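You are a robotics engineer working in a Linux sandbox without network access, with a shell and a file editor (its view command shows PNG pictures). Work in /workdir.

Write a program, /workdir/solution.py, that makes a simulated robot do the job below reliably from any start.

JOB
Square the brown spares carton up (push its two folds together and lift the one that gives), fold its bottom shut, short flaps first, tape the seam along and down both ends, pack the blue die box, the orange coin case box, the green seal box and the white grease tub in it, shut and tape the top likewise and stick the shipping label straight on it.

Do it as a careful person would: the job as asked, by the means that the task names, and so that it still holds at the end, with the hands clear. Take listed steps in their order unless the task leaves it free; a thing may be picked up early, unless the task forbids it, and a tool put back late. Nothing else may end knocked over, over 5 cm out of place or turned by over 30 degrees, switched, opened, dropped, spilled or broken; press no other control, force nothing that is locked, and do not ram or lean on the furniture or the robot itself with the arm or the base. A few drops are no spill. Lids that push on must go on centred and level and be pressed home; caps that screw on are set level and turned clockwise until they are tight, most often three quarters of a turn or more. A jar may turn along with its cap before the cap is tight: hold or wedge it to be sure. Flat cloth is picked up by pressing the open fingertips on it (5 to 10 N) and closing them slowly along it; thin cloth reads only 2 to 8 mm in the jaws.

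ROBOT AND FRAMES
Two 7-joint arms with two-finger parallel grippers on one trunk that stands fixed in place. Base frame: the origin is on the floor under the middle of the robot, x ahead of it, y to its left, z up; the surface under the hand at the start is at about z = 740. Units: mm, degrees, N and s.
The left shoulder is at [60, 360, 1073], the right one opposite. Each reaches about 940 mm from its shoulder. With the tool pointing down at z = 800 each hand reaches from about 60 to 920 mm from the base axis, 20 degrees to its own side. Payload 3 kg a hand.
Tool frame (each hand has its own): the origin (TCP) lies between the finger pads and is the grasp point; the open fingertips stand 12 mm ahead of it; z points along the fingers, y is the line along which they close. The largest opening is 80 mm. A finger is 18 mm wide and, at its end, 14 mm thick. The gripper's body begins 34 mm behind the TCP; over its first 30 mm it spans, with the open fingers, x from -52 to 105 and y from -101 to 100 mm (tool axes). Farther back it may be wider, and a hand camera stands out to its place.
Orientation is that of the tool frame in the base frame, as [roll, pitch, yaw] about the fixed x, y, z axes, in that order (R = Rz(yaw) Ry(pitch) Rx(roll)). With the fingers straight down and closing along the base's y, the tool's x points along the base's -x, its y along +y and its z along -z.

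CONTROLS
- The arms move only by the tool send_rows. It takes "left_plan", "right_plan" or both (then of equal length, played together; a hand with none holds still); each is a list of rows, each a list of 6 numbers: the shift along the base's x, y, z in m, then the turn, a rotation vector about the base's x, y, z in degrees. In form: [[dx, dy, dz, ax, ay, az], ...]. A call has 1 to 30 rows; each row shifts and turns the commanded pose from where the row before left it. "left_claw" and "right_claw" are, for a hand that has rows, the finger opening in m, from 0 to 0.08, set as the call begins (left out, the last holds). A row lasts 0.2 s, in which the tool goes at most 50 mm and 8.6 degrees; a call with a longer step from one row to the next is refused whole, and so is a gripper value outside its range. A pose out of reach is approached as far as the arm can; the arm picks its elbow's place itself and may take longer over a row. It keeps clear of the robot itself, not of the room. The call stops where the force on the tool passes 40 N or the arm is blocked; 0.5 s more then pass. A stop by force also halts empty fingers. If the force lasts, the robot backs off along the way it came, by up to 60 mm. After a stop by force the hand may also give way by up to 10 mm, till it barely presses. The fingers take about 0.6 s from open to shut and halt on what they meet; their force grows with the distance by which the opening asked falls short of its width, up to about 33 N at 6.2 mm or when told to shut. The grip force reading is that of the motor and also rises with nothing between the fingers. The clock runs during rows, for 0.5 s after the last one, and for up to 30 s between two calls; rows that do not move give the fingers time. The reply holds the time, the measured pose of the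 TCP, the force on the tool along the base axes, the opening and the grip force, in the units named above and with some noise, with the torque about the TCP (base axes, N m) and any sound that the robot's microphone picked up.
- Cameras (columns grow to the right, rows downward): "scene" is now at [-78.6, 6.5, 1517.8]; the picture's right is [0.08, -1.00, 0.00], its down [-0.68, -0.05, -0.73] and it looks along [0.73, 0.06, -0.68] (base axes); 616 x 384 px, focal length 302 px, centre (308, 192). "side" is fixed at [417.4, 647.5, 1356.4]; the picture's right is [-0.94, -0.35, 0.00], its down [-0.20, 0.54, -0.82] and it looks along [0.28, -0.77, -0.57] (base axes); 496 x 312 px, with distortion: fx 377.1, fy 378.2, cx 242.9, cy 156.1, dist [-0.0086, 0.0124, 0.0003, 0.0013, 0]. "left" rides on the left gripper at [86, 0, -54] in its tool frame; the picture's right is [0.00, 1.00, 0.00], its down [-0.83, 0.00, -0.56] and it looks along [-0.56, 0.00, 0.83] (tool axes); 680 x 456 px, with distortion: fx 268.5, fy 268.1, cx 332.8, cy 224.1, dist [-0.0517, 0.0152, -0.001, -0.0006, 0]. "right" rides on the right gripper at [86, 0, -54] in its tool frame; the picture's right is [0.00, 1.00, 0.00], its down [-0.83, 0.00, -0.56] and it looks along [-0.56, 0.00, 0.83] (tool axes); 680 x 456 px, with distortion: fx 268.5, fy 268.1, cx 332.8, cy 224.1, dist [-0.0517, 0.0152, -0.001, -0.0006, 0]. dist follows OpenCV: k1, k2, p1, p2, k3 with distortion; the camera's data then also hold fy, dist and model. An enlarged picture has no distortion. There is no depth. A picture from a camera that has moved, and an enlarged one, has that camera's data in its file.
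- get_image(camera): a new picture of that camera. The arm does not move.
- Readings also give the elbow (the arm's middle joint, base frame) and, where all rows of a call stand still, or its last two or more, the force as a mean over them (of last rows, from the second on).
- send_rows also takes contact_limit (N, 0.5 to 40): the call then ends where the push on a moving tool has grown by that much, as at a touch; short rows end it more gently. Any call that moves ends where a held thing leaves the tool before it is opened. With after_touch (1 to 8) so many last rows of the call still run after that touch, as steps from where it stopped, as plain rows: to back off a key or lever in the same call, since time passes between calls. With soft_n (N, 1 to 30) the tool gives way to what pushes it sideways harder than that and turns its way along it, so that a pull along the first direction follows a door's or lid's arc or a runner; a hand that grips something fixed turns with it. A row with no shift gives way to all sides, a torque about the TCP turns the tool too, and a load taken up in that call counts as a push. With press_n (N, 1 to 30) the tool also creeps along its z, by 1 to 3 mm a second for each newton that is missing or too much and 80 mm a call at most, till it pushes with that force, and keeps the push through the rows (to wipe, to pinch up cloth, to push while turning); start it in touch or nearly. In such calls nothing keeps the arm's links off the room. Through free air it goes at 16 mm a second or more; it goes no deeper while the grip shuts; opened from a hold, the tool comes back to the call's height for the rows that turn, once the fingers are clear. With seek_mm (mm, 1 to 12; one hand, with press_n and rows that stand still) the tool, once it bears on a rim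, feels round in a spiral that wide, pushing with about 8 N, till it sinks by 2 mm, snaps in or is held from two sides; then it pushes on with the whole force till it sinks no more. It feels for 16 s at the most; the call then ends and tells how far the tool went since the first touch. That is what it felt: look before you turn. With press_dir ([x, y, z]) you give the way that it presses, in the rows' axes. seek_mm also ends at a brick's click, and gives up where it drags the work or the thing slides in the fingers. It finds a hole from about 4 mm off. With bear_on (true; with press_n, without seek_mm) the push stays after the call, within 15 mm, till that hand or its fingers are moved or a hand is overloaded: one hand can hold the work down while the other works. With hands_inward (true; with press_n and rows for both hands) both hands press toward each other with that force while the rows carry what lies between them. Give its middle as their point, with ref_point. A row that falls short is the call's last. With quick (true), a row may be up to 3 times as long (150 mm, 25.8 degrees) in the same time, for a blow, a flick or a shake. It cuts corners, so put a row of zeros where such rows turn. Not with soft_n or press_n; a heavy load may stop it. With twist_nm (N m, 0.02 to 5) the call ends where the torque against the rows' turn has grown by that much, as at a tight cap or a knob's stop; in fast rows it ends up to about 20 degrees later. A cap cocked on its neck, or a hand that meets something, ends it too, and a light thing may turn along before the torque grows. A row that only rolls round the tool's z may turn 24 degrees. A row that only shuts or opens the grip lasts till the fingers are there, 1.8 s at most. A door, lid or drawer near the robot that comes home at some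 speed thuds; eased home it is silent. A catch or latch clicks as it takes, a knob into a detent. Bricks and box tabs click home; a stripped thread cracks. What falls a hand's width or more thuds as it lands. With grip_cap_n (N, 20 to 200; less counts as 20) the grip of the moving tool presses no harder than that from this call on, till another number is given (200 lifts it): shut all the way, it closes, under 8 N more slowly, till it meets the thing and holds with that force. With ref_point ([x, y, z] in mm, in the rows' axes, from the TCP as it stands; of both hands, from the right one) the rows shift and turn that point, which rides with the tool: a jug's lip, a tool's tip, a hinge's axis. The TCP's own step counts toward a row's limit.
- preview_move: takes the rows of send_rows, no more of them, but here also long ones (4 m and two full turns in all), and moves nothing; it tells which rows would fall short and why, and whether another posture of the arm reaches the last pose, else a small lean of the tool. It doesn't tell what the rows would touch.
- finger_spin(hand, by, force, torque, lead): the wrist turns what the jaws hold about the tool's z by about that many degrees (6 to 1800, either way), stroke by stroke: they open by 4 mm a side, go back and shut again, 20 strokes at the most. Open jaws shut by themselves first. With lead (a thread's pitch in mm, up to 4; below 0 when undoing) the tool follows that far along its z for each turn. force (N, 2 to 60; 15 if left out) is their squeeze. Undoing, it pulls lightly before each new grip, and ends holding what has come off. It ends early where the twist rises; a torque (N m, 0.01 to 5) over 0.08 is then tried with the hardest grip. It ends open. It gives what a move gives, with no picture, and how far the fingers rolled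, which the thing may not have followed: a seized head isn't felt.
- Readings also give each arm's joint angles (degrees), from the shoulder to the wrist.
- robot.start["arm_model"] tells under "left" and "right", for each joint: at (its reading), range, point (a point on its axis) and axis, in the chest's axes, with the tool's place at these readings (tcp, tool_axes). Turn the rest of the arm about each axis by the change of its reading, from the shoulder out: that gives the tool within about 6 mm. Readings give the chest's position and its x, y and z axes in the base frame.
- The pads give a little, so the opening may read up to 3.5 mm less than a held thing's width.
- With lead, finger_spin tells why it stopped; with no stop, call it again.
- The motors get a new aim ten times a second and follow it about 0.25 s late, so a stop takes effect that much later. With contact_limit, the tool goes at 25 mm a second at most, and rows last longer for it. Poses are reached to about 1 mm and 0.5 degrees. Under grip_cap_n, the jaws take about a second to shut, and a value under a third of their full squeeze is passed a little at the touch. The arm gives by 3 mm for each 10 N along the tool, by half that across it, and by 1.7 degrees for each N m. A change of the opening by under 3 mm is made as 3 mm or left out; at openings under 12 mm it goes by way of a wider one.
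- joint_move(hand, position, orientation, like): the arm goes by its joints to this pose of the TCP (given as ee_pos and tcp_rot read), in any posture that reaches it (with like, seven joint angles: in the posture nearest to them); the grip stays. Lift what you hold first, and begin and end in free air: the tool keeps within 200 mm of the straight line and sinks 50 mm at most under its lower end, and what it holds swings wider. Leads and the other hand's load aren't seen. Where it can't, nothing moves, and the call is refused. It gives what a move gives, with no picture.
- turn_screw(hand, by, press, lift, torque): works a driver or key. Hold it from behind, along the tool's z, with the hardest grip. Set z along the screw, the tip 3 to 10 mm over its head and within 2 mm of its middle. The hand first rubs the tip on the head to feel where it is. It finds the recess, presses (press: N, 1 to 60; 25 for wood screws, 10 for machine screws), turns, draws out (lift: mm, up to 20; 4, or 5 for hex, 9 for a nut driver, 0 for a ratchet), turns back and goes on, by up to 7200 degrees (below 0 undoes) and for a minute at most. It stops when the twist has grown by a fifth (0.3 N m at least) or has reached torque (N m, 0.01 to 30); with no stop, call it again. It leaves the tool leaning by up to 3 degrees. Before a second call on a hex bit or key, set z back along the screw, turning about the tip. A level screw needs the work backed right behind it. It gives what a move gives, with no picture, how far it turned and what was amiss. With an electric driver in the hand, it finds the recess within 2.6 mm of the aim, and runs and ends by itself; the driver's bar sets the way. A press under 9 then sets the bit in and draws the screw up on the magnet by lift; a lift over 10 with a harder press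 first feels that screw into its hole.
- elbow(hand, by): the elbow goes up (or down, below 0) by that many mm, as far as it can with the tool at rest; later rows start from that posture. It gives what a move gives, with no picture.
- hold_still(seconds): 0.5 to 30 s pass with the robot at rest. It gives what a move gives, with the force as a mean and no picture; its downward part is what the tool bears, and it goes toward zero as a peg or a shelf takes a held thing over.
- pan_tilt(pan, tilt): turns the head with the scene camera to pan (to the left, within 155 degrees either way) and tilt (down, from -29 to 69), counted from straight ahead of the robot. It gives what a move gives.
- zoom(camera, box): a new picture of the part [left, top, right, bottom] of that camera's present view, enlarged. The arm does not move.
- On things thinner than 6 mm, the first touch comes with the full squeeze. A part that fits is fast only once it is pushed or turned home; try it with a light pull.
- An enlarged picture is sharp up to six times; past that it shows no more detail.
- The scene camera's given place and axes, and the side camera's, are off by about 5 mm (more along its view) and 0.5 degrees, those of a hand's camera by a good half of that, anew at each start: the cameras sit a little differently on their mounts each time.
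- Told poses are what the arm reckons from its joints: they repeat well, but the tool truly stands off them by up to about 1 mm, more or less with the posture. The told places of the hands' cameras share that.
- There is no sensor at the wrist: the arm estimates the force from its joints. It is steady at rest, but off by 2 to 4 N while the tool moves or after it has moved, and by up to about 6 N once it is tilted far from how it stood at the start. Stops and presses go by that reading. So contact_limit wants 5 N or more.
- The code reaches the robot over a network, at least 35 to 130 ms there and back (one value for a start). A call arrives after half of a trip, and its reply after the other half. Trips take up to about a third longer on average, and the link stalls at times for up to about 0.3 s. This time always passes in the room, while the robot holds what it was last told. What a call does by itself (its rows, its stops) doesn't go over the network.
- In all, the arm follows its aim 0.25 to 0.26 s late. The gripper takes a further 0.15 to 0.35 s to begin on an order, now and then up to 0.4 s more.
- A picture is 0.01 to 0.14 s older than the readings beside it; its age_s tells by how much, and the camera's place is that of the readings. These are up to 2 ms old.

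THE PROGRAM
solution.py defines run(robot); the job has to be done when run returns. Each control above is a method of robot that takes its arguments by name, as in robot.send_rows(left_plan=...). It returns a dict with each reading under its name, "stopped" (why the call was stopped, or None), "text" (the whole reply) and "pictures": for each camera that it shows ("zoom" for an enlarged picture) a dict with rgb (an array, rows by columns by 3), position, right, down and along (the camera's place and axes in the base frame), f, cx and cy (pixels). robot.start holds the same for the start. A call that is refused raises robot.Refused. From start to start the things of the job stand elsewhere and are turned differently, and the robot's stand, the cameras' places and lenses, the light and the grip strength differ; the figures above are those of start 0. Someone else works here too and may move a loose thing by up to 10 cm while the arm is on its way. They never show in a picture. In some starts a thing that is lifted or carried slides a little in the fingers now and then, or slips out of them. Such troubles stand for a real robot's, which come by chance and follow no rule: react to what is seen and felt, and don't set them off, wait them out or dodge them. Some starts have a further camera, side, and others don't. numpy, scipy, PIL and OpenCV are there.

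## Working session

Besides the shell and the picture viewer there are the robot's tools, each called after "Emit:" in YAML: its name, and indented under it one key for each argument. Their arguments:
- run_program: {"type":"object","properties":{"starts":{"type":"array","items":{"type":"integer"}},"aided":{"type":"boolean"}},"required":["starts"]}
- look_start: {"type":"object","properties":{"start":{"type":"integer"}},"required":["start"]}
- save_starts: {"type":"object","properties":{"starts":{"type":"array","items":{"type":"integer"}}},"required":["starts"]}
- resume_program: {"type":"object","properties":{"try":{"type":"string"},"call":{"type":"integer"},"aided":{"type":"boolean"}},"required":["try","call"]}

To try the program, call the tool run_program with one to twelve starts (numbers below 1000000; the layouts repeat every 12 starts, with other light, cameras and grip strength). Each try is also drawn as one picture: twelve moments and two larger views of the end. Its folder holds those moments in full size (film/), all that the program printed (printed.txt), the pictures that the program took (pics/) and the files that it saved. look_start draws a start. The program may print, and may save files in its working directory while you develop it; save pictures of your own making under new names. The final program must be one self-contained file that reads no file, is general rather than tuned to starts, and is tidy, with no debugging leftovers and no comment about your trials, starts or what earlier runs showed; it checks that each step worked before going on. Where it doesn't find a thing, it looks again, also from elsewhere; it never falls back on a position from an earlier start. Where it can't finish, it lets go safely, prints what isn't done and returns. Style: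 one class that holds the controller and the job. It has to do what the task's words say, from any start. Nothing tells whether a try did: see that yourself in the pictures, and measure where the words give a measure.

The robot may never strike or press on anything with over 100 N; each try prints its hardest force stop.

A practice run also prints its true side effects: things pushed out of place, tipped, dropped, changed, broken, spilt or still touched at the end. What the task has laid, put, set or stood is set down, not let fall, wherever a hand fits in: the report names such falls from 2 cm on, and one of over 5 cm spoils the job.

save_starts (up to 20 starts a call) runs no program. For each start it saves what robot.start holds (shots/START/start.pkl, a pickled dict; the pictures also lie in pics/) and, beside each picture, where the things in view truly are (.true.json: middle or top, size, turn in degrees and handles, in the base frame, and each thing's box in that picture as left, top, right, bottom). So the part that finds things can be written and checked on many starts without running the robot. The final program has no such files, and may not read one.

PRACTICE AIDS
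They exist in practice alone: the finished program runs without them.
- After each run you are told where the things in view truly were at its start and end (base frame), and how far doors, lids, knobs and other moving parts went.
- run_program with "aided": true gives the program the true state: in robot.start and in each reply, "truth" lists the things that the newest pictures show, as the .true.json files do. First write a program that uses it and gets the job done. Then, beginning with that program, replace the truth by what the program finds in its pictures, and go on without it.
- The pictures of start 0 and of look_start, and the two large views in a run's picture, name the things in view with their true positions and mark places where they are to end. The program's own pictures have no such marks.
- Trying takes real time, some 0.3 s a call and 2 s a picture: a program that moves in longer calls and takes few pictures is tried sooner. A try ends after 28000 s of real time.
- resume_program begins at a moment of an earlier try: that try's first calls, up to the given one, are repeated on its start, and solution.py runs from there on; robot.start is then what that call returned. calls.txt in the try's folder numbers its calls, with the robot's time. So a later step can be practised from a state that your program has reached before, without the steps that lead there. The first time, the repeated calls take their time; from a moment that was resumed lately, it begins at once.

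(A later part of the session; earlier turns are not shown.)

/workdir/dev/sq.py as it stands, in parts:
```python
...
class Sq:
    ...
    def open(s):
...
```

```bash
cd /workdir/v2; cat b_ctrl.py; cat g_label.py
```

```text
class CartonJob:
    """The controller of both arms, the eyes and the steps of the job."""

    def __init__(self, robot):
        self.robot = robot
        self.state = robot.start
        self.aim = {hand: self.pose(hand) for hand in HANDS}
        self.heard, self.taped, self.seam_hold = '', set(), None
        self.edge = None
        self.mid, self.yaw, self.flaps = None, None, []
        self.gun_near, self.gun_place = vec(760, -560, GUN_HEIGHT), None
        self.gun_shift, self.gun_droop, self.gun_flipped = np.zeros(3), 0.0, False
        self.goods, self.label, self.overview = {}, None, None
        self.carton_block, self.packed_height, self.blocked = None, {}, set()
        self.load, self.dropped = None, False
        self.mount = dict.fromkeys(HANDS, np.zeros(3))
        self.table_tone = dict.fromkeys(HANDS, vec(0, -0.14, 4.45))

    # ------------------------------------------------------------------ control

    def call(self, name, **arguments):
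        reply = getattr(self.robot, name)(**arguments)
        if 'left_ee_pos' in reply:
            self.state = reply
        self.heard += ' '.join(line for line in reply['text'].split('\n') if line.startswith('heard'))
        self.dropped = self.dropped or 'held thing left' in reply['text']
        return reply

    def pose(self, hand):
        rotation = Rotation.from_euler('xyz', self.state[hand + '_tcp_rot'], degrees=True)
        return vec(*self.state[hand + '_ee_pos']), rotation.as_matrix()

    def force(self, hand):
        return vec(*self.state[hand + '_ft_force'])

    def opening(self, hand):
        return self.state[hand + '_grip_width']

    def move(self, paths, step=45, spin=8, claws=None, rest=0, **options):
        """Takes each hand through its waypoints (point, rotation[, mm a row]); None keeps a value.

        Returns False if the motion ended early; a stop leaves both hands commanded to where they are.
        """
        rows = {hand: [] for hand in paths}
        poses = {hand: [self.aim[hand]] for hand in paths}
        for index in range(max(map(len, paths.values()))):
            legs, count = {}, 1
            for hand, path in paths.items():
                point, rotation, *pace = path[min(index, len(path) - 1)]
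                p, r = poses[hand][-1]
                shift = np.zeros(3) if point is None else point - p
                twist = np.zeros(3) if rotation is None else turn_vector(rotation @ r.T)
                legs[hand] = shift, twist
                need = max(np.linalg.norm(shift) / (pace[0] if pace else step), np.linalg.norm(twist) / spin)
                count = max(count, int(np.ceil(need - 1e-6)))
            for hand, (shift, twist) in legs.items():
                delta = Rotation.from_rotvec(twist / count, degrees=True).as_matrix()
                for _ in range(count):
                    p, r = poses[hand][-1]
                    poses[hand].append((p + shift / count, delta @ r))
                    rows[hand].append([*map(float, shift / count / 1000), *map(float, twist / count)])
        for hand in paths:
            rows[hand] += [[0.0] * 6] * rest
            poses[hand] += poses[hand][-1:] * rest
        total = len(rows[hand])
        size = int(np.ceil(total / np.ceil(total / 30)))
        idle = {hand: self.pose(hand) for hand in HANDS if hand not in paths}
        jaws = {hand + '_claw': float(width) / 1000 for hand, width in (claws or {}).items()}
        for first in range(0, total, size):
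            plans = {hand + '_plan': rows[hand][first:first + size] for hand in paths}
            reply = self.call('send_rows', **plans, **jaws, **options)
            jaws = {}
            if reply['stopped'] or 'out of reach' in reply['text']:
                self.settle(*paths)
                self.aim.update(idle if reply['stopped'] else {})
                return False
            for hand in paths:
                self.aim[hand] = poses[hand][min(first + size, total)]
        return True

    def settle(self, *hands):
        """Takes the measured poses for the commanded ones."""
        for hand in hands:
            self.aim[hand] = self.pose(hand)

    def go(self, hand, *path, claw=None, **options):
        return self.move({hand: list(path)}, claws=None if claw is None else {hand: claw}, **options)

    def shift(self, hand, offset, **options):
        return self.go(hand, (self.aim[hand][0] + offset, None), **options)

    def grip(self, hand, width, **options):
        self.go(hand, (None, None), claw=width, rest=3, **options)
        return self.opening(hand)

    def draw_back(self, hand):
        """Takes a hand that has met something away from the carton and up."""
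        outward = unit(at_height(self.pose(hand)[0] - self.mid, 0))
        self.shift(hand, 15 * (outward + Z), step=5)
        self.shift(hand, 100 * Z, step=20)

    def need(self, condition, complaint):
        if not condition:
            raise RuntimeError(complaint)

    def camera_heading(self, hand):
        """Where the camera's side faces, counted on past a full turn as the last joint is."""
        point, rotation = self.aim[hand]
        rough = 180 + bearing(point - SHOULDERS[hand]) + HANDS[hand] * self.state[hand + '_joint angles'][6]
        return rough + wrap(bearing(rotation[:, 0]) - rough)

    def swing(self, hand, point, camera, tilt=0, roll=0, **options):
        """Takes a hand that points roughly down to point, turning it the way round that its wrist allows."""
        start, rotation = self.aim[hand]
        first = vec(self.camera_heading(hand), *np.degrees([np.arcsin(rotation[2, 0]), np.arctan2(-rotation[2, 1], -rotation[2, 2])]))
        change = vec(camera, tilt, roll) - first
        path = []
        for share in np.linspace(0, 1, 2 + int(abs(change[0]) / 24))[1:]:
            angles, place = first + change * share, start + (point - start) * share
            while share < 1 and self.stretch(hand, place, *angles) > 708:
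                place = place + 6 * unit(SHOULDERS[hand] - place) * (1, 1, 0)
            path.append((place, tilted(*angles)))
        return self.go(hand, *path, rest=2, **options)

    @staticmethod
    def stretch(hand, point, camera, tilt, roll=0):
        """The distance from the shoulder to the wrist in this pose."""
        axis = tilted(camera, tilt, roll)[:, 2]
        flange = point - 207 * axis - SHOULDERS[hand]
        return np.linalg.norm(flange - 88 * unit(flange - axis * (flange @ axis)))

    def reaches(self, hand, point, camera, tilt, roll=0, stretch=708):
        """Whether the arm can hold this pose, with its last joint and its stretch within their limits."""
        flange = point - 207 * tilted(camera, tilt, roll)[:, 2] - SHOULDERS[hand]
        last_joint = HANDS[hand] * (camera - 180 - bearing(flange))
        return -195 < last_joint < 114 and self.stretch(hand, point, camera, tilt, roll) < stretch

    def home(self, *hands, claw=None, then=None):
        """Raises the hands and draws them aside, fingers down and elbows up; then takes them to these points."""
        places = {hand: vec(520, WORK_Y + 380 * HANDS[hand], TABLE + 340) for hand in hands}
        claws = None if claw is None else dict.fromkeys(hands, claw)
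        self.seam_hold = None if 'left' in hands else self.seam_hold
        upright = all(np.abs(turn_vector(self.aim[hand][1] @ DOWN.T)).max() < 30 for hand in hands)
        paths = {hand: [(at_height(self.aim[hand][0], max(self.aim[hand][0][2], TABLE + 300)), None)] for hand in hands}
        if not (upright and then):
            self.move({hand: paths[hand] + [(places[hand], DOWN)] for hand in hands}, claws=claws)
            for hand in hands:
                joints = self.state[hand + '_joint angles']
                if np.abs(np.subtract(joints, POSTURE)).max() > 60:
                    self.call('joint_move', hand=hand, position=list(places[hand]), orientation=[180, 0, 180], like=POSTURE)
            self.settle(*hands)
            paths = {hand: [] for hand in hands}
        if then:
            self.move({hand: paths[hand] + [(at_height(then[hand], max(then[hand][2], TABLE + 300)), DOWN), (then[hand], None)]
                       for hand in hands}, claws=claws, rest=2)

    @property
    def work_place(self):
        return vec(self.edge + WORK_INSET, WORK_Y, TABLE)

    @property
    def along(self):
        return heading(self.yaw)

    @property
    def across(self):
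        return heading(self.yaw + 90)


    # ------------------------------------------------------------------ label

    def push_aside(self):
        """Slides the shut carton to the right, to give the hand room in front of the feeder."""
        rotation = frame(-sin(40) * self.across - cos(40) * Z, self.across)
        target = self.work_place + vec(5, -110, 0)
        start = at_height(self.mid + self.across * (WIDTH / 2 + 32), TABLE + 60)
        finish = at_height(target + self.across * (WIDTH / 2 + 17), start[2])
        self.go('left', (start + 130 * Z, rotation), (start, None, 25), (start - 15 * self.across, None, 5),
                (finish, None, 14), (finish + 30 * self.across + 20 * Z, None, 20),
                (finish + 60 * self.across + 150 * Z, None), claw=80)
        self.mid = target

    @staticmethod
    def label_pose(fold, way, tilt, grasp):
        """The hand's pose when the label's stiff end rises by tilt from the line at fold.

        The grasp tells how far the label is turned in the jaws, and how far ahead of them and aside its fold is.
        """
        skew, depth, aside = grasp
        slope, side = way * cos(tilt) - Z * sin(tilt), np.cross(Z, way)
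        return fold - slope * depth - side * aside, frame(slope * cos(skew) + side * sin(skew), side)

    def see_label(self):
        above = vec(min(self.label[0][0] - 60, 720), self.label[0][1], TABLE + 260)
        self.label = self.find('label', 'left', [above, above + vec(-50, 70, 50), above + vec(-20, -70, 50)], self.label_in)
        fold, way = self.label
        return fold, way, (max(0.0, bearing(fold - SHOULDERS['left']) + 30 - bearing(way)), LABEL_GRIP, 0)

    def draw_label(self, top):
        """Draws the label from its feeder by the free end, and returns the grasp."""
        self.home('right')
        fold, way, grasp = self.see_label()
        point, rotation = self.label_pose(fold - 100 * way, way, 32, grasp)
        carton = SimpleNamespace(point=self.mid, yaw=self.yaw, size=(LENGTH + 8, WIDTH + 8, top - TABLE))
        if any(hits(HAND @ rotation.T + point + ahead * way, [carton], 22) for ahead in (0, 50, 100)):
            self.push_aside()
            self.see_standing(RIM_UPRIGHT, 90, 90)
            self.home('right')
            fold, way, grasp = self.see_label()

        def pose(back, above):
            return self.label_pose(fold - back * way + above * Z, way, 32, grasp)

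        self.go('left', pose(40, 90), pose(35, 0), (*pose(0, 0), 6), claw=60)
        self.grip('left', 0, grip_cap_n=200)
        self.go('left', pose(15, 5), pose(70, 25), (*pose(100, top + 110 - fold[2]), 25), step=6)
        return grasp

    def label_in_hand(self, grasp):
        """Measures the left hand's grasp of the label with the right camera; None if it shows no label there."""
        view = self.look('right')
        point, rotation = self.pose('left')
        hand = [np.vstack([block((-11, 11), (-16, 16), (14,)), block((-14, 14), (-32, 32), (-34,))]),
                block((-28, 28), (-103, 103), (-32, -96)), block((0, 108), (-24, 24), (-34, -78))]
        view.open &= silhouette(view, [part @ rotation.T + point for part in hand]) == 0

        def shape(*values):
            return [part @ rotation.T + point for part in held_label(*values)]

        view.light += 0.75 - np.percentile(view.light[silhouette(view, shape(*grasp)[1:]) > 0], 70)
        maps = [filled(evidence(view, 'white')) * view.open]
        starts = block(grasp[0] + np.arange(-45, 46, 5), grasp[1] + vec(0, -10, 10), vec(0, -12, 12))
        start = max(starts, key=lambda start: covered([view], maps, shape(*start)))
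        values, grade = fit([view], maps, shape, start, (4, 4, 4))
        self.last = grade
        return tuple(values) if grade > 0.62 else None

    def lay_label(self, place, grasp):
        """Lays the label with its fold at place, far end first, and draws the fingers off it."""
        u, spare = self.along, max(0, LABEL_GRIP - grasp[1]) * sin(53)
        path = [self.label_pose(place + ahead * u + above * Z, u, tilt, grasp) for ahead, above, tilt in
                ((29, 100, 35), (29, 64, 35), (27, 56, 35), (17, 45, 38), (8, 30, 44), (2, 14, 50), (0, 3 + spare, 53))]
        self.go('left', (*path[0], 10), *path[1:], step=3, spin=3, rest=4)
        self.grip('left', 14)
        self.go('left', (path[-1][0] - 40 * u, None), (path[-1][0] - 45 * u + 130 * Z, None, 12), step=3)

    def label_on_carton(self, place):
        """The label's middle and its angle to the seam, if it lies with its fold near place."""
        grade, x, y, yaw = self.search([self.look('right')], 'white', ['white'], label(place[2]), range(-45, 16, 15), 2500,
                                       lambda point: np.linalg.norm((point - place - LABEL_FOLD * self.along)[:2]) < 35)
        return (vec(x, y, place[2]), wrap(yaw - self.yaw, 180)) if grade > 0.7 else None

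    def press_label(self, middle, angle):
        """Dabs the label down with both fingertips, from one end to the other."""
        path = []
        for ahead in (45, 15, -15, -45):
            point = middle + ahead * heading(self.yaw + angle) + 7 * Z
            path += [(point + 12 * Z, None, 12), (point, None, 3), (point, None), (point, None), (point + 12 * Z, None, 6)]
        self.shift('left', 230 * self.across)
        self.swing('right', path[0][0] + 90 * Z, 180 + self.yaw + angle, claw=36)
        self.go('right', (path[0][0] + 20 * Z, None, 25), *path, (path[-1][0] + 60 * Z, None))

    def stick_label(self):
        """Sticks the label beside the tape, along the seam. If it stays on the finger, it is gripped and laid again."""
        top, seen = RIM_UPRIGHT + BOARD, None
        for _ in range(5):
            grasp = seen or self.draw_label(top)
            place = at_height(self.mid + LABEL_ASIDE * self.across - LABEL_FOLD * self.along, top)
            self.go('left', self.label_pose(place + 29 * self.along + 100 * Z, self.along, 35, grasp), step=25)
            self.swing('right', place + 85 * self.along - 75 * self.across + 240 * Z, 290 + self.yaw, -6, claw=80)
            seen = self.label_in_hand(grasp)
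            self.lay_label(place, seen or grasp)
            found = self.label_on_carton(place)
            if found:
                self.press_label(*found)
                self.need(abs(found[1]) < 10, f'the label is {found[1]:.0f} degrees askew')
                return
            print('The label has not come to lie on the carton.')
            self.grip('left', 0)
        raise RuntimeError('the label is not on the carton')

    # ------------------------------------------------------------------ the job

    def square_up(self):
        """Brings the flat carton to the work place and opens it."""
        for _ in range(6):
            above = vec(min(self.mid[0] - 40, 700), self.mid[1] - 60, TABLE + 290)
            self.see_flat([above, above + vec(-50, -90, 40), above + vec(-50, 90, 40)])
            if np.linalg.norm(self.mid - self.work_place + 10 * Y) > 22 or abs(self.yaw + 90) > 7:
                self.drag_flat()
                continue
            self.open_flat()
            lean = self.see_carton(TABLE + 200, tube, (0,), (8,))
            if lean is not None and abs(lean[0]) < 20:
                break
        else:
            raise RuntimeError('the carton does not open')

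    def stand_carton(self):
        """Stands the carton up with its bottom flaps on top, and brings it to the work place."""
        self.stand_up()
        self.see_standing(RIM_INVERTED)
        for _ in range(4):
            self.swing_round()
            self.see_standing(RIM_INVERTED)
            if self.at_work_place():
                return
        raise RuntimeError('the carton does not come to the work place')

    def shut(self, rim):
        """Folds the upper flaps, short ones first, and leaves the left hand holding them down."""
        for _ in range(3):
            before = self.mid
            self.fold_short_flaps(rim)
            self.see_standing(rim, 90, min(self.flaps))
            if np.linalg.norm(self.mid - before) < 20 and self.fold_long_flaps(rim):
                return
            self.see_standing(rim, 90, 0)
        raise RuntimeError('the flaps do not fold')

    def pass_gun(self, top):
        """Takes the gun, rolls it over the seam and lays it back; a mishap before it has come to the carton is made good."""
        for _ in range(6):
            self.take_gun()
            try:
                if self.seam_hold:
                    self.lay_tape(top)
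            except RuntimeError:
                self.draw_back('right')
            if self.holds_gun():
                self.put_gun_back()
                if not self.seam_hold:
                    return
        raise RuntimeError('the tape gun does not get over the seam')

    def tape(self, rim):
        """Tapes the seam till the tape has been heard to run and is seen; before a further pass, the flaps are folded anew."""
        self.taped = set()
        for _ in range(5):
            if not self.seam_hold:
                self.see_standing(rim, 90, 60)
                if not self.at_work_place():
                    self.slide_back(rim)
                    self.see_standing(rim, 90, 60)
                self.need(self.fold_long_flaps(rim), 'the long flaps jam')
            self.pass_gun(rim + BOARD)
            if len(self.taped) == 4:
                self.see_standing(rim, 90, 90)
                if self.tape_seen(rim + BOARD):
                    return
        raise RuntimeError('the tape does not go on')

    def set_upright(self):
        self.turn_over()
        self.see_standing(RIM_UPRIGHT)
        self.spread_long_flaps()
        self.see_standing(RIM_UPRIGHT, 0, -60)

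    def steps(self):
        return [('look round', self.survey),
                ('move the goods aside', self.clear_goods),
                ('square the carton up', self.square_up),
                ('stand the carton up', self.stand_carton),
                ('fold the bottom shut', lambda: self.shut(RIM_INVERTED)),
                ('tape the bottom', lambda: self.tape(RIM_INVERTED)),
                ('turn the carton upright', self.set_upright),
                ('pack the goods', self.pack),
                ('fold the top shut', lambda: self.shut(RIM_UPRIGHT)),
                ('tape the top', lambda: self.tape(RIM_UPRIGHT)),
                ('stick the label on', self.stick_label)]

    def let_go(self):
        """Sets down what a hand still holds."""
        hand, thing = self.load or (None, None)
        if thing == 'gun':
            self.put_gun_back()
        elif thing:
            self.go(hand, (at_height(self.aim[hand][0], TABLE + 16), None, 5), contact_limit=7)
            self.grip(hand, 80)

    def work(self):
        steps = self.steps()
        try:
            while steps:
                steps[0][1]()
                steps.pop(0)
        except Exception as error:
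            print(f'Stopped because {error}. Not done: ' + '; '.join(name for name, _ in steps))
        try:
            self.let_go()
            self.home(*HANDS)
        except Exception as error:
            print(f'The hands are not clear because {error}.')
```

View /workdir/runs/095_start114/pics/569_right.png

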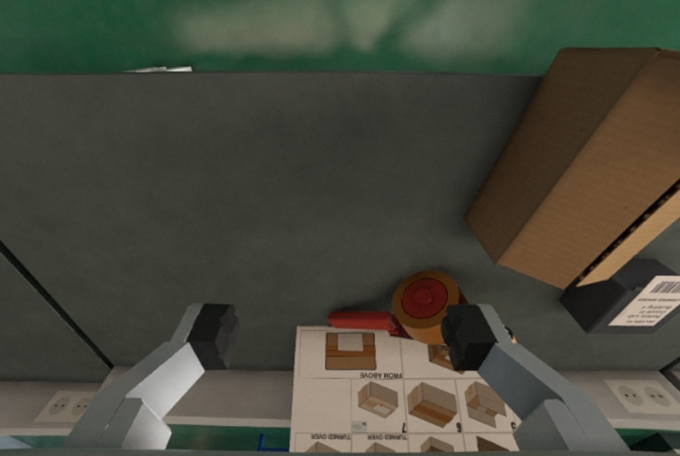

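```bash
cd /workdir/runs/095_start114; ls; rm -f /tmp/m.png; python3 - <<'E'
from PIL import Image, ImageDraw
names=['441_right','451_right','455_right','467_right','471_right','485_right','487_right','492_right','494_right','502_right','504_right','506_right']
W,H=453,304
m=Image.new('RGB',(W*4,H*3))
for i,n in enumerate(names):
    im=Image.open(f'pics/{n}.png').resize((W,H)); ImageDraw.Draw(im).text((5,5),n,fill=(255,255,0)); m.paste(im,(i%4*W,i//4*H))
m.save('/tmp/m.png')
E
```

```text
calls.txt
film
film.png
pics
printed.txt
solution.py
```

View /tmp/m.png

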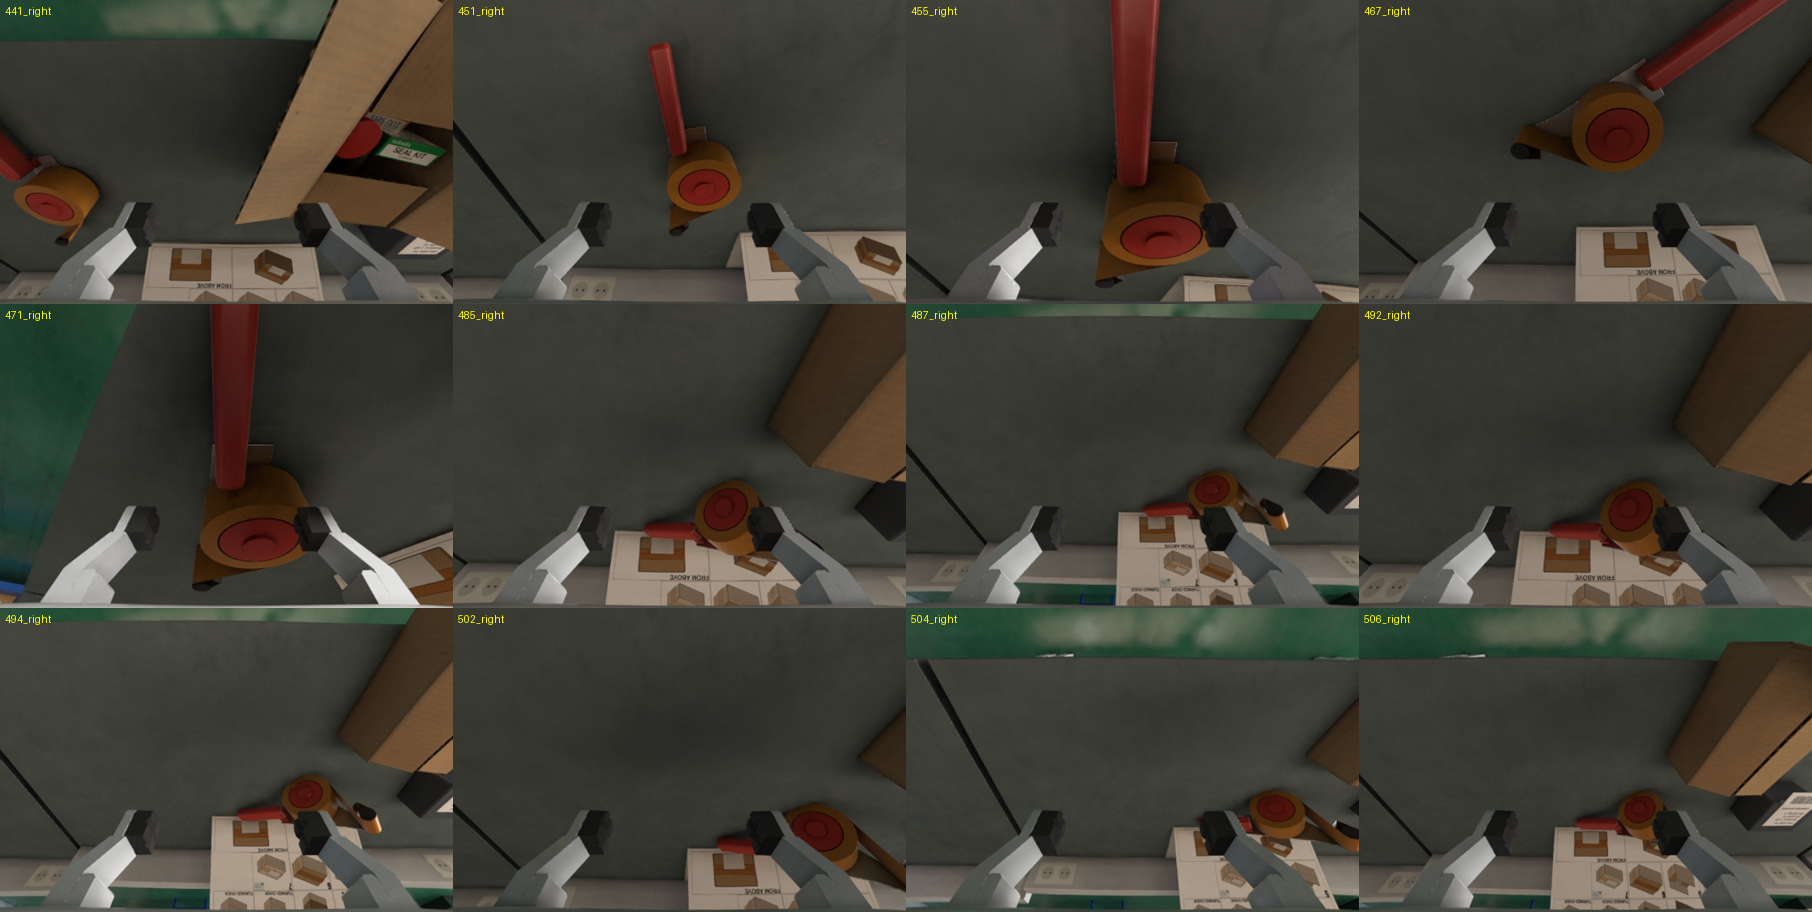

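```bash
cd /workdir; cat dev/off.py; cat v2/x19.py; cat v2/mk v2/go v2/final; cat v2/a_shapes.py | sed -n 1,200p
```

```text
import sys,glob,json,pickle,time,numpy as np,cv2
src=''.join(open(f).read() for p in 'abcdefg' for f in sorted(glob.glob(f'/workdir/v2/{p}_*.py')))
exec(src)
np.set_printoptions(precision=1,suppress=True,linewidth=200)
class Mock:
    def __init__(s,k):
        s.start=pickle.load(open(f'/workdir/shots/{k}/start.pkl','rb')); s.T={}
        for f in glob.glob(f'/workdir/shots/{k}/pics/*.true.json'):
            for t in json.load(open(f))['things']: s.T[t['name']]=t
    def get_image(s,camera): return dict(s.start,text='')
def draw(view,shapes,rgb=None):
    im=np.clip(np.exp(np.dstack([view.light+view.red*2/3-view.blue/3,view.light-(view.red+view.blue)/3,view.light+view.blue*2/3-view.red/3]))*95-6,0,255).astype(np.uint8).copy()
    im[~view.open]//=2
    for p in shapes:
        cs,_=cv2.findContours(silhouette(view,p),cv2.RETR_LIST,cv2.CHAIN_APPROX_NONE); cv2.drawContours(im,cs,-1,(255,0,255),1)
    return im
from PIL import Image
def loadpic(f):
    c=json.load(open(f[:-4]+'.json')); c={k:(np.array(v,float) if isinstance(v,list) and v and not isinstance(v[0],(str,dict)) else v) for k,v in c.items()}; c['rgb']=np.array(Image.open(f).convert('RGB')); return c
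CAM=np.column_stack([[0,1,0],[-.8278,0,-.561],[-.561,0,.8278]])
def view_from(j,f,w):
    hand='left' if 'left' in f.split('/')[-1] else 'right'; c=loadpic(f); R=np.column_stack([c['right'],c['down'],c['along']])@CAM.T
    st=dict(j.state,text='',pictures={hand:c}); st[hand+'_ee_pos']=c['position']-R@vec(86,0,-54); st[hand+'_tcp_rot']=Rotation.from_matrix(R).as_euler('xyz',degrees=True); st[hand+'_grip_width']=w
    old=j.robot.get_image; j.robot.get_image=lambda camera:st; v=j.look(hand); j.robot.get_image=old; return v
def sheet(ims,cols,scale=1,out='/tmp/m.png'):
    ims=[cv2.resize(i,None,fx=scale,fy=scale,interpolation=cv2.INTER_AREA) for i in ims]; ims+=[ims[0]*0]*(-len(ims)%cols)
    Image.fromarray(np.vstack([np.hstack(ims[i:i+cols]) for i in range(0,len(ims),cols)])).save(out)

def run(robot):
    j=Dev(robot); vars(j).update(pickle.loads(base64.b64decode("gASVDQgAAAAAAAB9lCiMA2FpbZR9lCiMBGxlZnSUjBZudW1weS5fY29yZS5tdWx0aWFycmF5lIwMX3JlY29uc3RydWN0lJOUjAVudW1weZSMB25kYXJyYXmUk5RLAIWUQwFilIeUUpQoSwFLA4WUaAeMBWR0eXBllJOUjAJmOJSJiIeUUpQoSwOMATyUTk5OSv////9K/////0sAdJRiiUMYJqp0wdyKgUCflnPhEuFVwAdFfTMJAo1AlHSUYmgGaAlLAIWUaAuHlFKUKEsBSwNLA4aUaBOJQ0jtFWP9iADtv7nlwJHk59A/rrs4nJ4c1T+aL5Inx8XPP+RuP3YG3e4/eR4k+Ocgt7/lC4p0qOPVvwrJ6aUf9Is8/CxSQvYR7r+UdJRihpSMBXJpZ2h0lGgGaAlLAIWUaAuHlFKUKEsBSwOFlGgTiUMYzhMZFUbhhEDRx/6CA2NuwHb+Pnl0/Y9AlHSUYmgGaAlLAIWUaAuHlFKUKEsBSwNLA4aUaBOJQ0g+TMZUzqTOvxNvP3YG3e6/bCCNqy+UvD8KrGG9wvjrv9flwJHk59A/n4L+LzwW2j9WmDd3LQzbv0pVh1b6J4K8bNctMHkA7b+UdJRihpR1jAVoZWFyZJSMAJSMBXRhcGVklI+UjAlzZWFtX2hvbGSUaB6MBGVkZ2WUaASMBnNjYWxhcpSTlGgQjAJmOJSJiIeUUpQoSwNoFE5OTkr/////Sv////9LAHSUYkMIAAAAAAAYgUCUhpRSlIwDbWlklGgGaAlLAIWUaAuHlFKUKEsBSwOFlGgTiUMYgpLDwPRghEDC05n0+xdcwAAAAAAAIIdAlHSUYowDeWF3lGg0aDdDCIDxVCAioi7AlIaUUpSMBWZsYXBzlF2UKGg0aDdDCH7fjJwvzxXAlIaUUpRoNGg3QwhSHwaKCZr6P5SGlFKUZYwIZ3VuX25lYXKUaAZoCUsAhZRoC4eUUpQoSwFLA4WUaBOJQxgAAAAAAMCHQAAAAAAAgIHAAAAAAAAIiECUdJRijAlndW5fcGxhY2WUTowJZ3VuX3NoaWZ0lGgGaAlLAIWUaAuHlFKUKEsBSwOFlGgTiUMYAAAAAAAAAAAAAAAAAAAAAAAAAAAAAAAAlHSUYowJZ3VuX2Ryb29wlEcAAAAAAAAAAIwLZ3VuX2ZsaXBwZWSUiYwFZ29vZHOUfZQojARibHVllIwFdHlwZXOUjA9TaW1wbGVOYW1lc3BhY2WUk5QpUpR9lCiMBXBvaW50lGgGaAlLAIWUaAuHlFKUKEsBSwOFlGgTiUMY+3MqkI8Mg0DOSh0jcPJ4QAAAAAAAIIdAlHSUYowDeWF3lGg0aDdDCBjhMIZIdSzAlIaUUpSMBHNpemWUR0BRgAAAAAAAR0BJAAAAAAAAR0BEAAAAAAAAh5SMBGZsYXSUaDRoEIwCYjGUiYiHlFKUKEsDjAF8lE5OTkr/////Sv////9LAHSUYkMBAZSGlFKUjAVyb3VuZJSJdWKMBm9yYW5nZZRoZSlSlH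2UKGhoaAZoCUsAhZRoC4eUUpQoSwFLA4WUaBOJQxjET8XP6riDQHp4h4DTGnRAAAAAAAAgh0CUdJRiaG9oNGg3QwjO5AfQuO1ZwJSGlFKUaHNHQFBAAAAAAABHQEkAAAAAAABHQEGAAAAAAACHlGh1aH1ofol1YowFZ3JlZW6UaGUpUpR9lChoaGgGaAlLAIWUaAuHlFKUKEsBSwOFlGgTiUMYfaY6Umy7g0DSqDVFLn2BQAAAAAAAIIdAlHSUYmhvaDRoN0MIL+LEAqz3WcCUhpRSlGhzR0BSwAAAAAAAR0BGgAAAAAAAR0A5AAAAAAAAh5RodWh9aH6JdWKMA3JlZJRoZSlSlH2UKGhoaAZoCUsAhZRoC4eUUpQoSwFLA4WUaBOJQxgWy1Cv/LWDQPho8FN7G35AAAAAAAAgh0CUdJRiaG9oNGg3QwiaEVy3008RQJSGlFKUaHNHQEgAAAAAAABHQEgAAAAAAABHQEMAAAAAAACHlGh1aH1ofoh1YnWMBWxhYmVslGgGaAlLAIWUaAuHlFKUKEsBSwOFlGgTiUMYTsEERfTQiUBCzhLkdcpWQAAAAAAAeIlAlHSUYmgGaAlLAIWUaAuHlFKUKEsBSwOFlGgTiUMYZLgVbNT/7z+X42a+vmd6vwAAAAAAAAAAlHSUYoaUjAxjYXJ0b25fYmxvY2uUSwBHQGyAAAAAAABHQGPAAAAAAABoNGg3QwgAAAAAACBmQJSGlFKUh5SGlIwNcGFja2VkX2hlaWdodJR9lIwHYmxvY2tlZJSPlIwEbG9hZJROjAdkcm9wcGVklImMBW1vdW50lH2UKGgDaAZoCUsAhZRoC4eUUpQoSwFLA4WUaBOJQxjmMsoV5sYTwJXWnAts6wNAwPLQABj9DkCUdJRiaB9oBmgJSwCFlGgLh5RSlChLAUsDhZRoE4lDGOS1KXrquOg/MABweAOHzD/oHWjqGEsgwJR0lGJ1jAp0YWJsZV90b25llH2UKGgDaAZoCUsAhZRoC4eUUpQoSwFLA4WUaBCMAmY0lImIh5RSlChLA2gUTk5OSv////9K/////0sAdJRiiUMMABgpOwDb1b2Gk5NAlHSUYmgfaAZoCUsAhZRoC4eUUpQoSwFLA4WUaNaJQwwAQKs7QCXTvTxPkUCUdJRidYwEbGFzdJRoNGgQjAJmNJSJiIeUUpQoSwNoFE5OTkr/////Sv////9LAHSUYkMEAwd6P5SGlFKUdS4="))); j.settle('right')
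    j.gun_place=vec(718.3,-629,GUN_HEIGHT),10.4; j.gun_near=vec(762,-337,1155)
    try:
        j.take_gun(); j.pic(); say('seam_hold',j.seam_hold is not None); j.put_gun_back()
    except Exception: say(traceback.format_exc()[-700:])
    j.pic()
#!/bin/sh
cd /workdir/v2; cat a_*.py b_*.py $(ls c_*.py 2>/dev/null) d_*.py $(ls e_*.py f_*.py g_*.py 2>/dev/null) truth.py "$@" > ../solution.py; python3 -m pyflakes ../solution.py 2>/dev/null; python3 -c "import ast;ast.parse(open('../solution.py').read())"
#!/usr/bin/env python3
# go [first last [rundir]] [q]
import sys,glob,base64,pickle,subprocess
a=sys.argv[1:]; loud='q' not in a; a=[x for x in a if x!='q']; first,last=(int(a[0]),int(a[1])) if a else (0,99); st=None
if first:
    f=glob.glob(f'/workdir/runs/{a[2]}*/**/cp{first}.pkl',recursive=True)[0]; b=open(f,'rb').read(); st=base64.b64encode(b).decode(); print(f,'call',pickle.loads(b)['n'])
open('/workdir/v2/xx.py','w').write(f'def run(robot):\n    work(robot,{first},{last},{st!r},{loud})\n')
subprocess.run(['/workdir/v2/mk','xx.py'])
#!/bin/sh
cd /workdir/v2; { cat a_*.py b_*.py c_*.py d_*.py e_*.py f_*.py g_*.py | grep -v '^ *self\.last = '; printf '\n\ndef run(robot):\n    CartonJob(robot).work()\n'; } > ../solution.py
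python3 -m pyflakes ../solution.py 2>/dev/null; python3 -c "import ast;ast.parse(open('../solution.py').read())"; wc ../solution.py


def ramp(value, no, yes):
    """Evidence from -1, where value reaches no, to 1, where it reaches yes."""
    return np.clip(2 * (value - no) / (yes - no) - 1, -1, 1)


def block(xs, ys, zs):
    return np.array([(x, y, z) for x in xs for y in ys for z in zs], float)


def drum(x, y, radius, zs):
    return np.array([(x + radius * cos(a), y + radius * sin(a), z) for a in range(0, 360, 15) for z in zs])


def placed(parts, x, y, yaw):
    """A shape (a list of convex parts, each an array of corners) stood on the table."""
    rotation = turn(Z, yaw)
    return [part @ rotation.T + (x, y, TABLE) for part in parts]


def project(view, points):
    local = (points - view.origin) @ view.axes
    return local[..., :2] / np.maximum(local[..., 2:], 5) * view.focal + view.centre


def back_project(view, pixel, z):
    ray = view.axes @ np.append((pixel - view.centre) / view.focal, 1)
    return view.origin + ray * (z - view.origin[2]) / min(ray[2], -1e-3)


def silhouette(view, parts):
    mask = np.zeros(view.light.shape, np.uint8)
    for part in parts:
        cv2.fillConvexPoly(mask, cv2.convexHull(np.round(project(view, part) * 16).astype(np.int32)), 1, shift=4)
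    return mask


def sample(view, image, points):
    """The image's values at the points, and NaN where the view doesn't show them."""
    columns, rows = np.moveaxis(np.round(project(view, points)).astype(int), -1, 0)
    height, width = image.shape
    inside = (0 <= rows) & (rows < height) & (0 <= columns) & (columns < width)
    rows, columns = rows.clip(0, height - 1), columns.clip(0, width - 1)
    return np.where(inside & view.open[rows, columns], image[rows, columns], np.nan)


def evidence(view, *materials):
    """How much each pixel looks like one of the materials: -1 to 1, and 0 where the fingers hide the room."""
    red, blue, light = view.red, view.blue, view.light
    tests = {
        'table': lambda: [ramp(np.hypot(red, blue), 0.2, 0.1), ramp(light, 0.6, 0.4), ramp(light, -1.0, -0.7)],
        'card': lambda: [ramp(red - blue, 0.18, 0.42), ramp(red, 0.03, 0.15), ramp(blue, -0.03, -0.15), ramp(red, 0.75, 0.6)],
        'tape': lambda: [ramp(blue, -0.45, -0.62), ramp(red, 0.25, 0.35), ramp(red, 0.75, 0.6)],
        'white': lambda: [ramp(light, 0.35, 0.65), ramp(red - blue, 0.35, 0.2)],
        'blue': lambda: [ramp(blue, 0.14, 0.3), ramp(red, 0.02, -0.1)],
        'green': lambda: [ramp(red, -0.1, -0.24), ramp(blue - 0.4 * np.maximum(red, -1.2), -0.03, -0.09)],
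        'orange': lambda: [ramp(red + 0.25 * np.maximum(blue, -1), 0.29, 0.37), ramp(blue + 0.22 * red, 0, -0.06)],
        'red': lambda: [ramp(red, 0.45, 0.8), ramp(blue, -0.5, -0.3)],
    }
    return np.max([np.min(tests[material](), axis=0) for material in materials], axis=0) * view.open


def filled(image, convex=False):
    """The evidence with its creases and holes closed over; if convex, each patch is filled to its hull."""
    image = cv2.morphologyEx(image, cv2.MORPH_CLOSE, np.ones((5, 5), np.uint8))
    patches = np.zeros(image.shape, np.uint8)
    for outline in cv2.findContours((image > 0).astype(np.uint8), cv2.RETR_EXTERNAL, cv2.CHAIN_APPROX_SIMPLE)[0]:
        cv2.fillPoly(patches, [cv2.convexHull(outline) if convex else outline], 1)
    image[cv2.erode(patches, np.ones((3, 3), np.uint8)) > 0] = 1
    return image


def covered(views, maps, parts):
    """The sum of the maps inside the silhouettes of the parts."""
    return sum(float(image[silhouette(view, parts).view(bool)].sum()) for view, image in zip(views, maps))


def fit(views, maps, shape, start, steps):
    """Varies the arguments of shape till its silhouettes cover the most evidence.

    Returns them, and a grade up to 1 that tells how well the inside differs from the surroundings.
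    """
    soft = [cv2.GaussianBlur(image, (0, 0), 1.2) for image in maps]
    best = vec(*start)
    for scale in (1, 0.25):
        simplex = np.vstack([best, best + np.diag(steps) * scale])
        best = minimize(lambda values: -covered(views, soft, shape(*values)), best, method='Nelder-Mead',
                        options={'initial_simplex': simplex, 'xatol': 0.15, 'fatol': np.inf, 'maxfev': 400}).x
    inside, around, hidden = [], [], 0
    for view, image in zip(views, maps):
        mask = silhouette(view, shape(*best))
        near, far = (cv2.dilate(mask, np.ones((size, size), np.uint8)) for size in (5, 11))
        inside += list(image[(mask > 0) & view.open])
        around += list(image[(far > near) & view.open])
        hidden += np.count_nonzero(mask[~view.open])
    seen = min(len(inside), len(around)) > 60 and hidden < 0.6 * len(inside)
    grade = (np.mean(inside) - np.mean(around)) / 2 if seen else 0
    return best, grade


def blobs(view, image, z, least):
    """The middles of the patches of evidence that would cover at least so many mm2 at height z, largest first."""
    mask = cv2.morphologyEx((image > 0).astype(np.uint8), cv2.MORPH_CLOSE, np.ones((5, 5), np.uint8))
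    _, _, stats, middles = cv2.connectedComponentsWithStats(mask)
    found = []
    for pixels, middle in zip(stats[1:, cv2.CC_STAT_AREA], middles[1:]):
        point, beside, below = (back_project(view, middle + step, z) for step in ((0, 0), (1, 0), (0, 1)))
        area = pixels * np.linalg.norm(np.cross(beside - point, below - point))
        if area > least and pixels > 25:
            found.append((area, point))
    return [point for _, point in sorted(found, key=lambda patch: -patch[0])]


FLAT = [block((-LENGTH / 2 - 2, LENGTH / 2 + WIDTH + 2), (-HEIGHT / 2 - FLAP, HEIGHT / 2 + FLAP), (2, 9))]
GUN = [block((-GUN_HANDLE, 10), (-10.6, 10.6), (13, 45.2)), drum(73, 26.5, 36, (58,))]
FLIPPED_GUN = [block((-GUN_HANDLE, -5), (-10.6, 10.6), (13, 45.2)),
               np.array([corner for corner in drum(73, -26.5, 54, (56,)) if corner[1] < -40])]
LID = [drum(0, 0, 24.5, (29, 38))]
TUBS = [[drum(0, 0, 24, (0, 38))], [drum(0, 0, 24, (-19, 19)) @ turn(X, 90) + 24 * Z]]


def standing_gun(pitch):
    """The gun on the rim of its roll, with its nose down by pitch."""
    parts = block((-73 - GUN_HANDLE, -63), (-37, -16), (-16, 16)), drum(0, 0, 53, (-25, 25)), drum(104, -59.5, 12, (-25, 25))
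    return [part @ turn(X, 90) @ turn(Y, -pitch) + 55 * Z for part in parts]


def label(z):
    return [block((-LABEL_LENGTH / 2, LABEL_LENGTH / 2), (-LABEL_WIDTH / 2, LABEL_WIDTH / 2), (z - TABLE,))]


def held_label(skew, depth, aside):
    """The label in the tool's axes, with its stiff end between the pads and the rest drooping."""
    third = LABEL_LENGTH / 3
    strip = block((-LABEL_WIDTH / 2, LABEL_WIDTH / 2), (0,), (0, third))
    parts, start = [], vec(aside, 0, depth - third)
    for angle in (0, 13, 16):
        parts.append((strip @ turn(X, angle).T + start) @ turn(Y, skew))
        start = start + turn(X, angle) @ Z * third
    return parts


def tube(lean):
    """The opened carton, lying on a long wall."""
    corners = block((-LENGTH / 2 - BOARD, LENGTH / 2 + BOARD), (-HEIGHT / 2 - FLAP, HEIGHT / 2 + FLAP), (0, WIDTH + 2 * BOARD))
    return [corners + corners[:, 2:] * vec(sin(lean), 0, cos(lean) - 1)]


def standing(rim, short, left, right, shear=0):
    """The standing carton, out of square by shear, with its short, left and right flaps leaning in by these angles."""
    length, width, rim = LENGTH / 2 + BOARD, WIDTH / 2 + BOARD, rim - TABLE
    parts = [block((-length, length), (-width, width), (0, rim))]
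    for side, angle in ((1, left), (-1, right)):
        flap = block((2 - LENGTH / 2, LENGTH / 2 - 2), (0, BOARD), (0, FLAP)) @ turn(X, angle).T
        parts.append((flap + (0, WIDTH / 2, rim)) * (1, side, 1))
        flap = block((0, BOARD), (2 - WIDTH / 2, WIDTH / 2 - 2), (0, FLAP)) @ turn(Y, -short).T
        parts.append((flap + (LENGTH / 2, 0, rim - BOARD)) * (side, 1, 1))
    return [part + part[:, 1:2] * vec(sin(shear), cos(shear) - 1, 0) for part in parts]


def box(size):
    length, width, height = size
    return [block((-length / 2, length / 2), (-width / 2, width / 2), (0, height))]


def cloud(xs, ys, zs):
    """Points about 10 mm apart that fill a block."""
    return block(*(span(*limits, 10) for limits in (xs, ys, zs)))


HAND = np.vstack([cloud((-24, 24), (-101, 101), (-94, -34)), cloud((-52, 52), (-45, 45), (-200, -50)),
                  cloud((24, 106), (-22, 22), (-76, -36))])


def fingers(opening):
    """Points that fill both fingers, in the tool's axes."""
    points = cloud((-9, 9), (opening / 2, opening / 2 + 14), (-34, 12))
    points[:, 1] += np.interp(points[:, 2], [-34, -8], [12, 0])
    return np.vstack([points, points * (1, -1, 1)])


def hits(points, things, margin):
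    """Whether any of the points lies within margin of one of the things that stand on the table."""
    for thing in things:
        local = (points - thing.point) @ turn(Z, thing.yaw)
        if (np.abs(local) < np.multiply(thing.size, (0.5, 0.5, 1)) + margin).all(axis=1).any():
            return True
    return False
```

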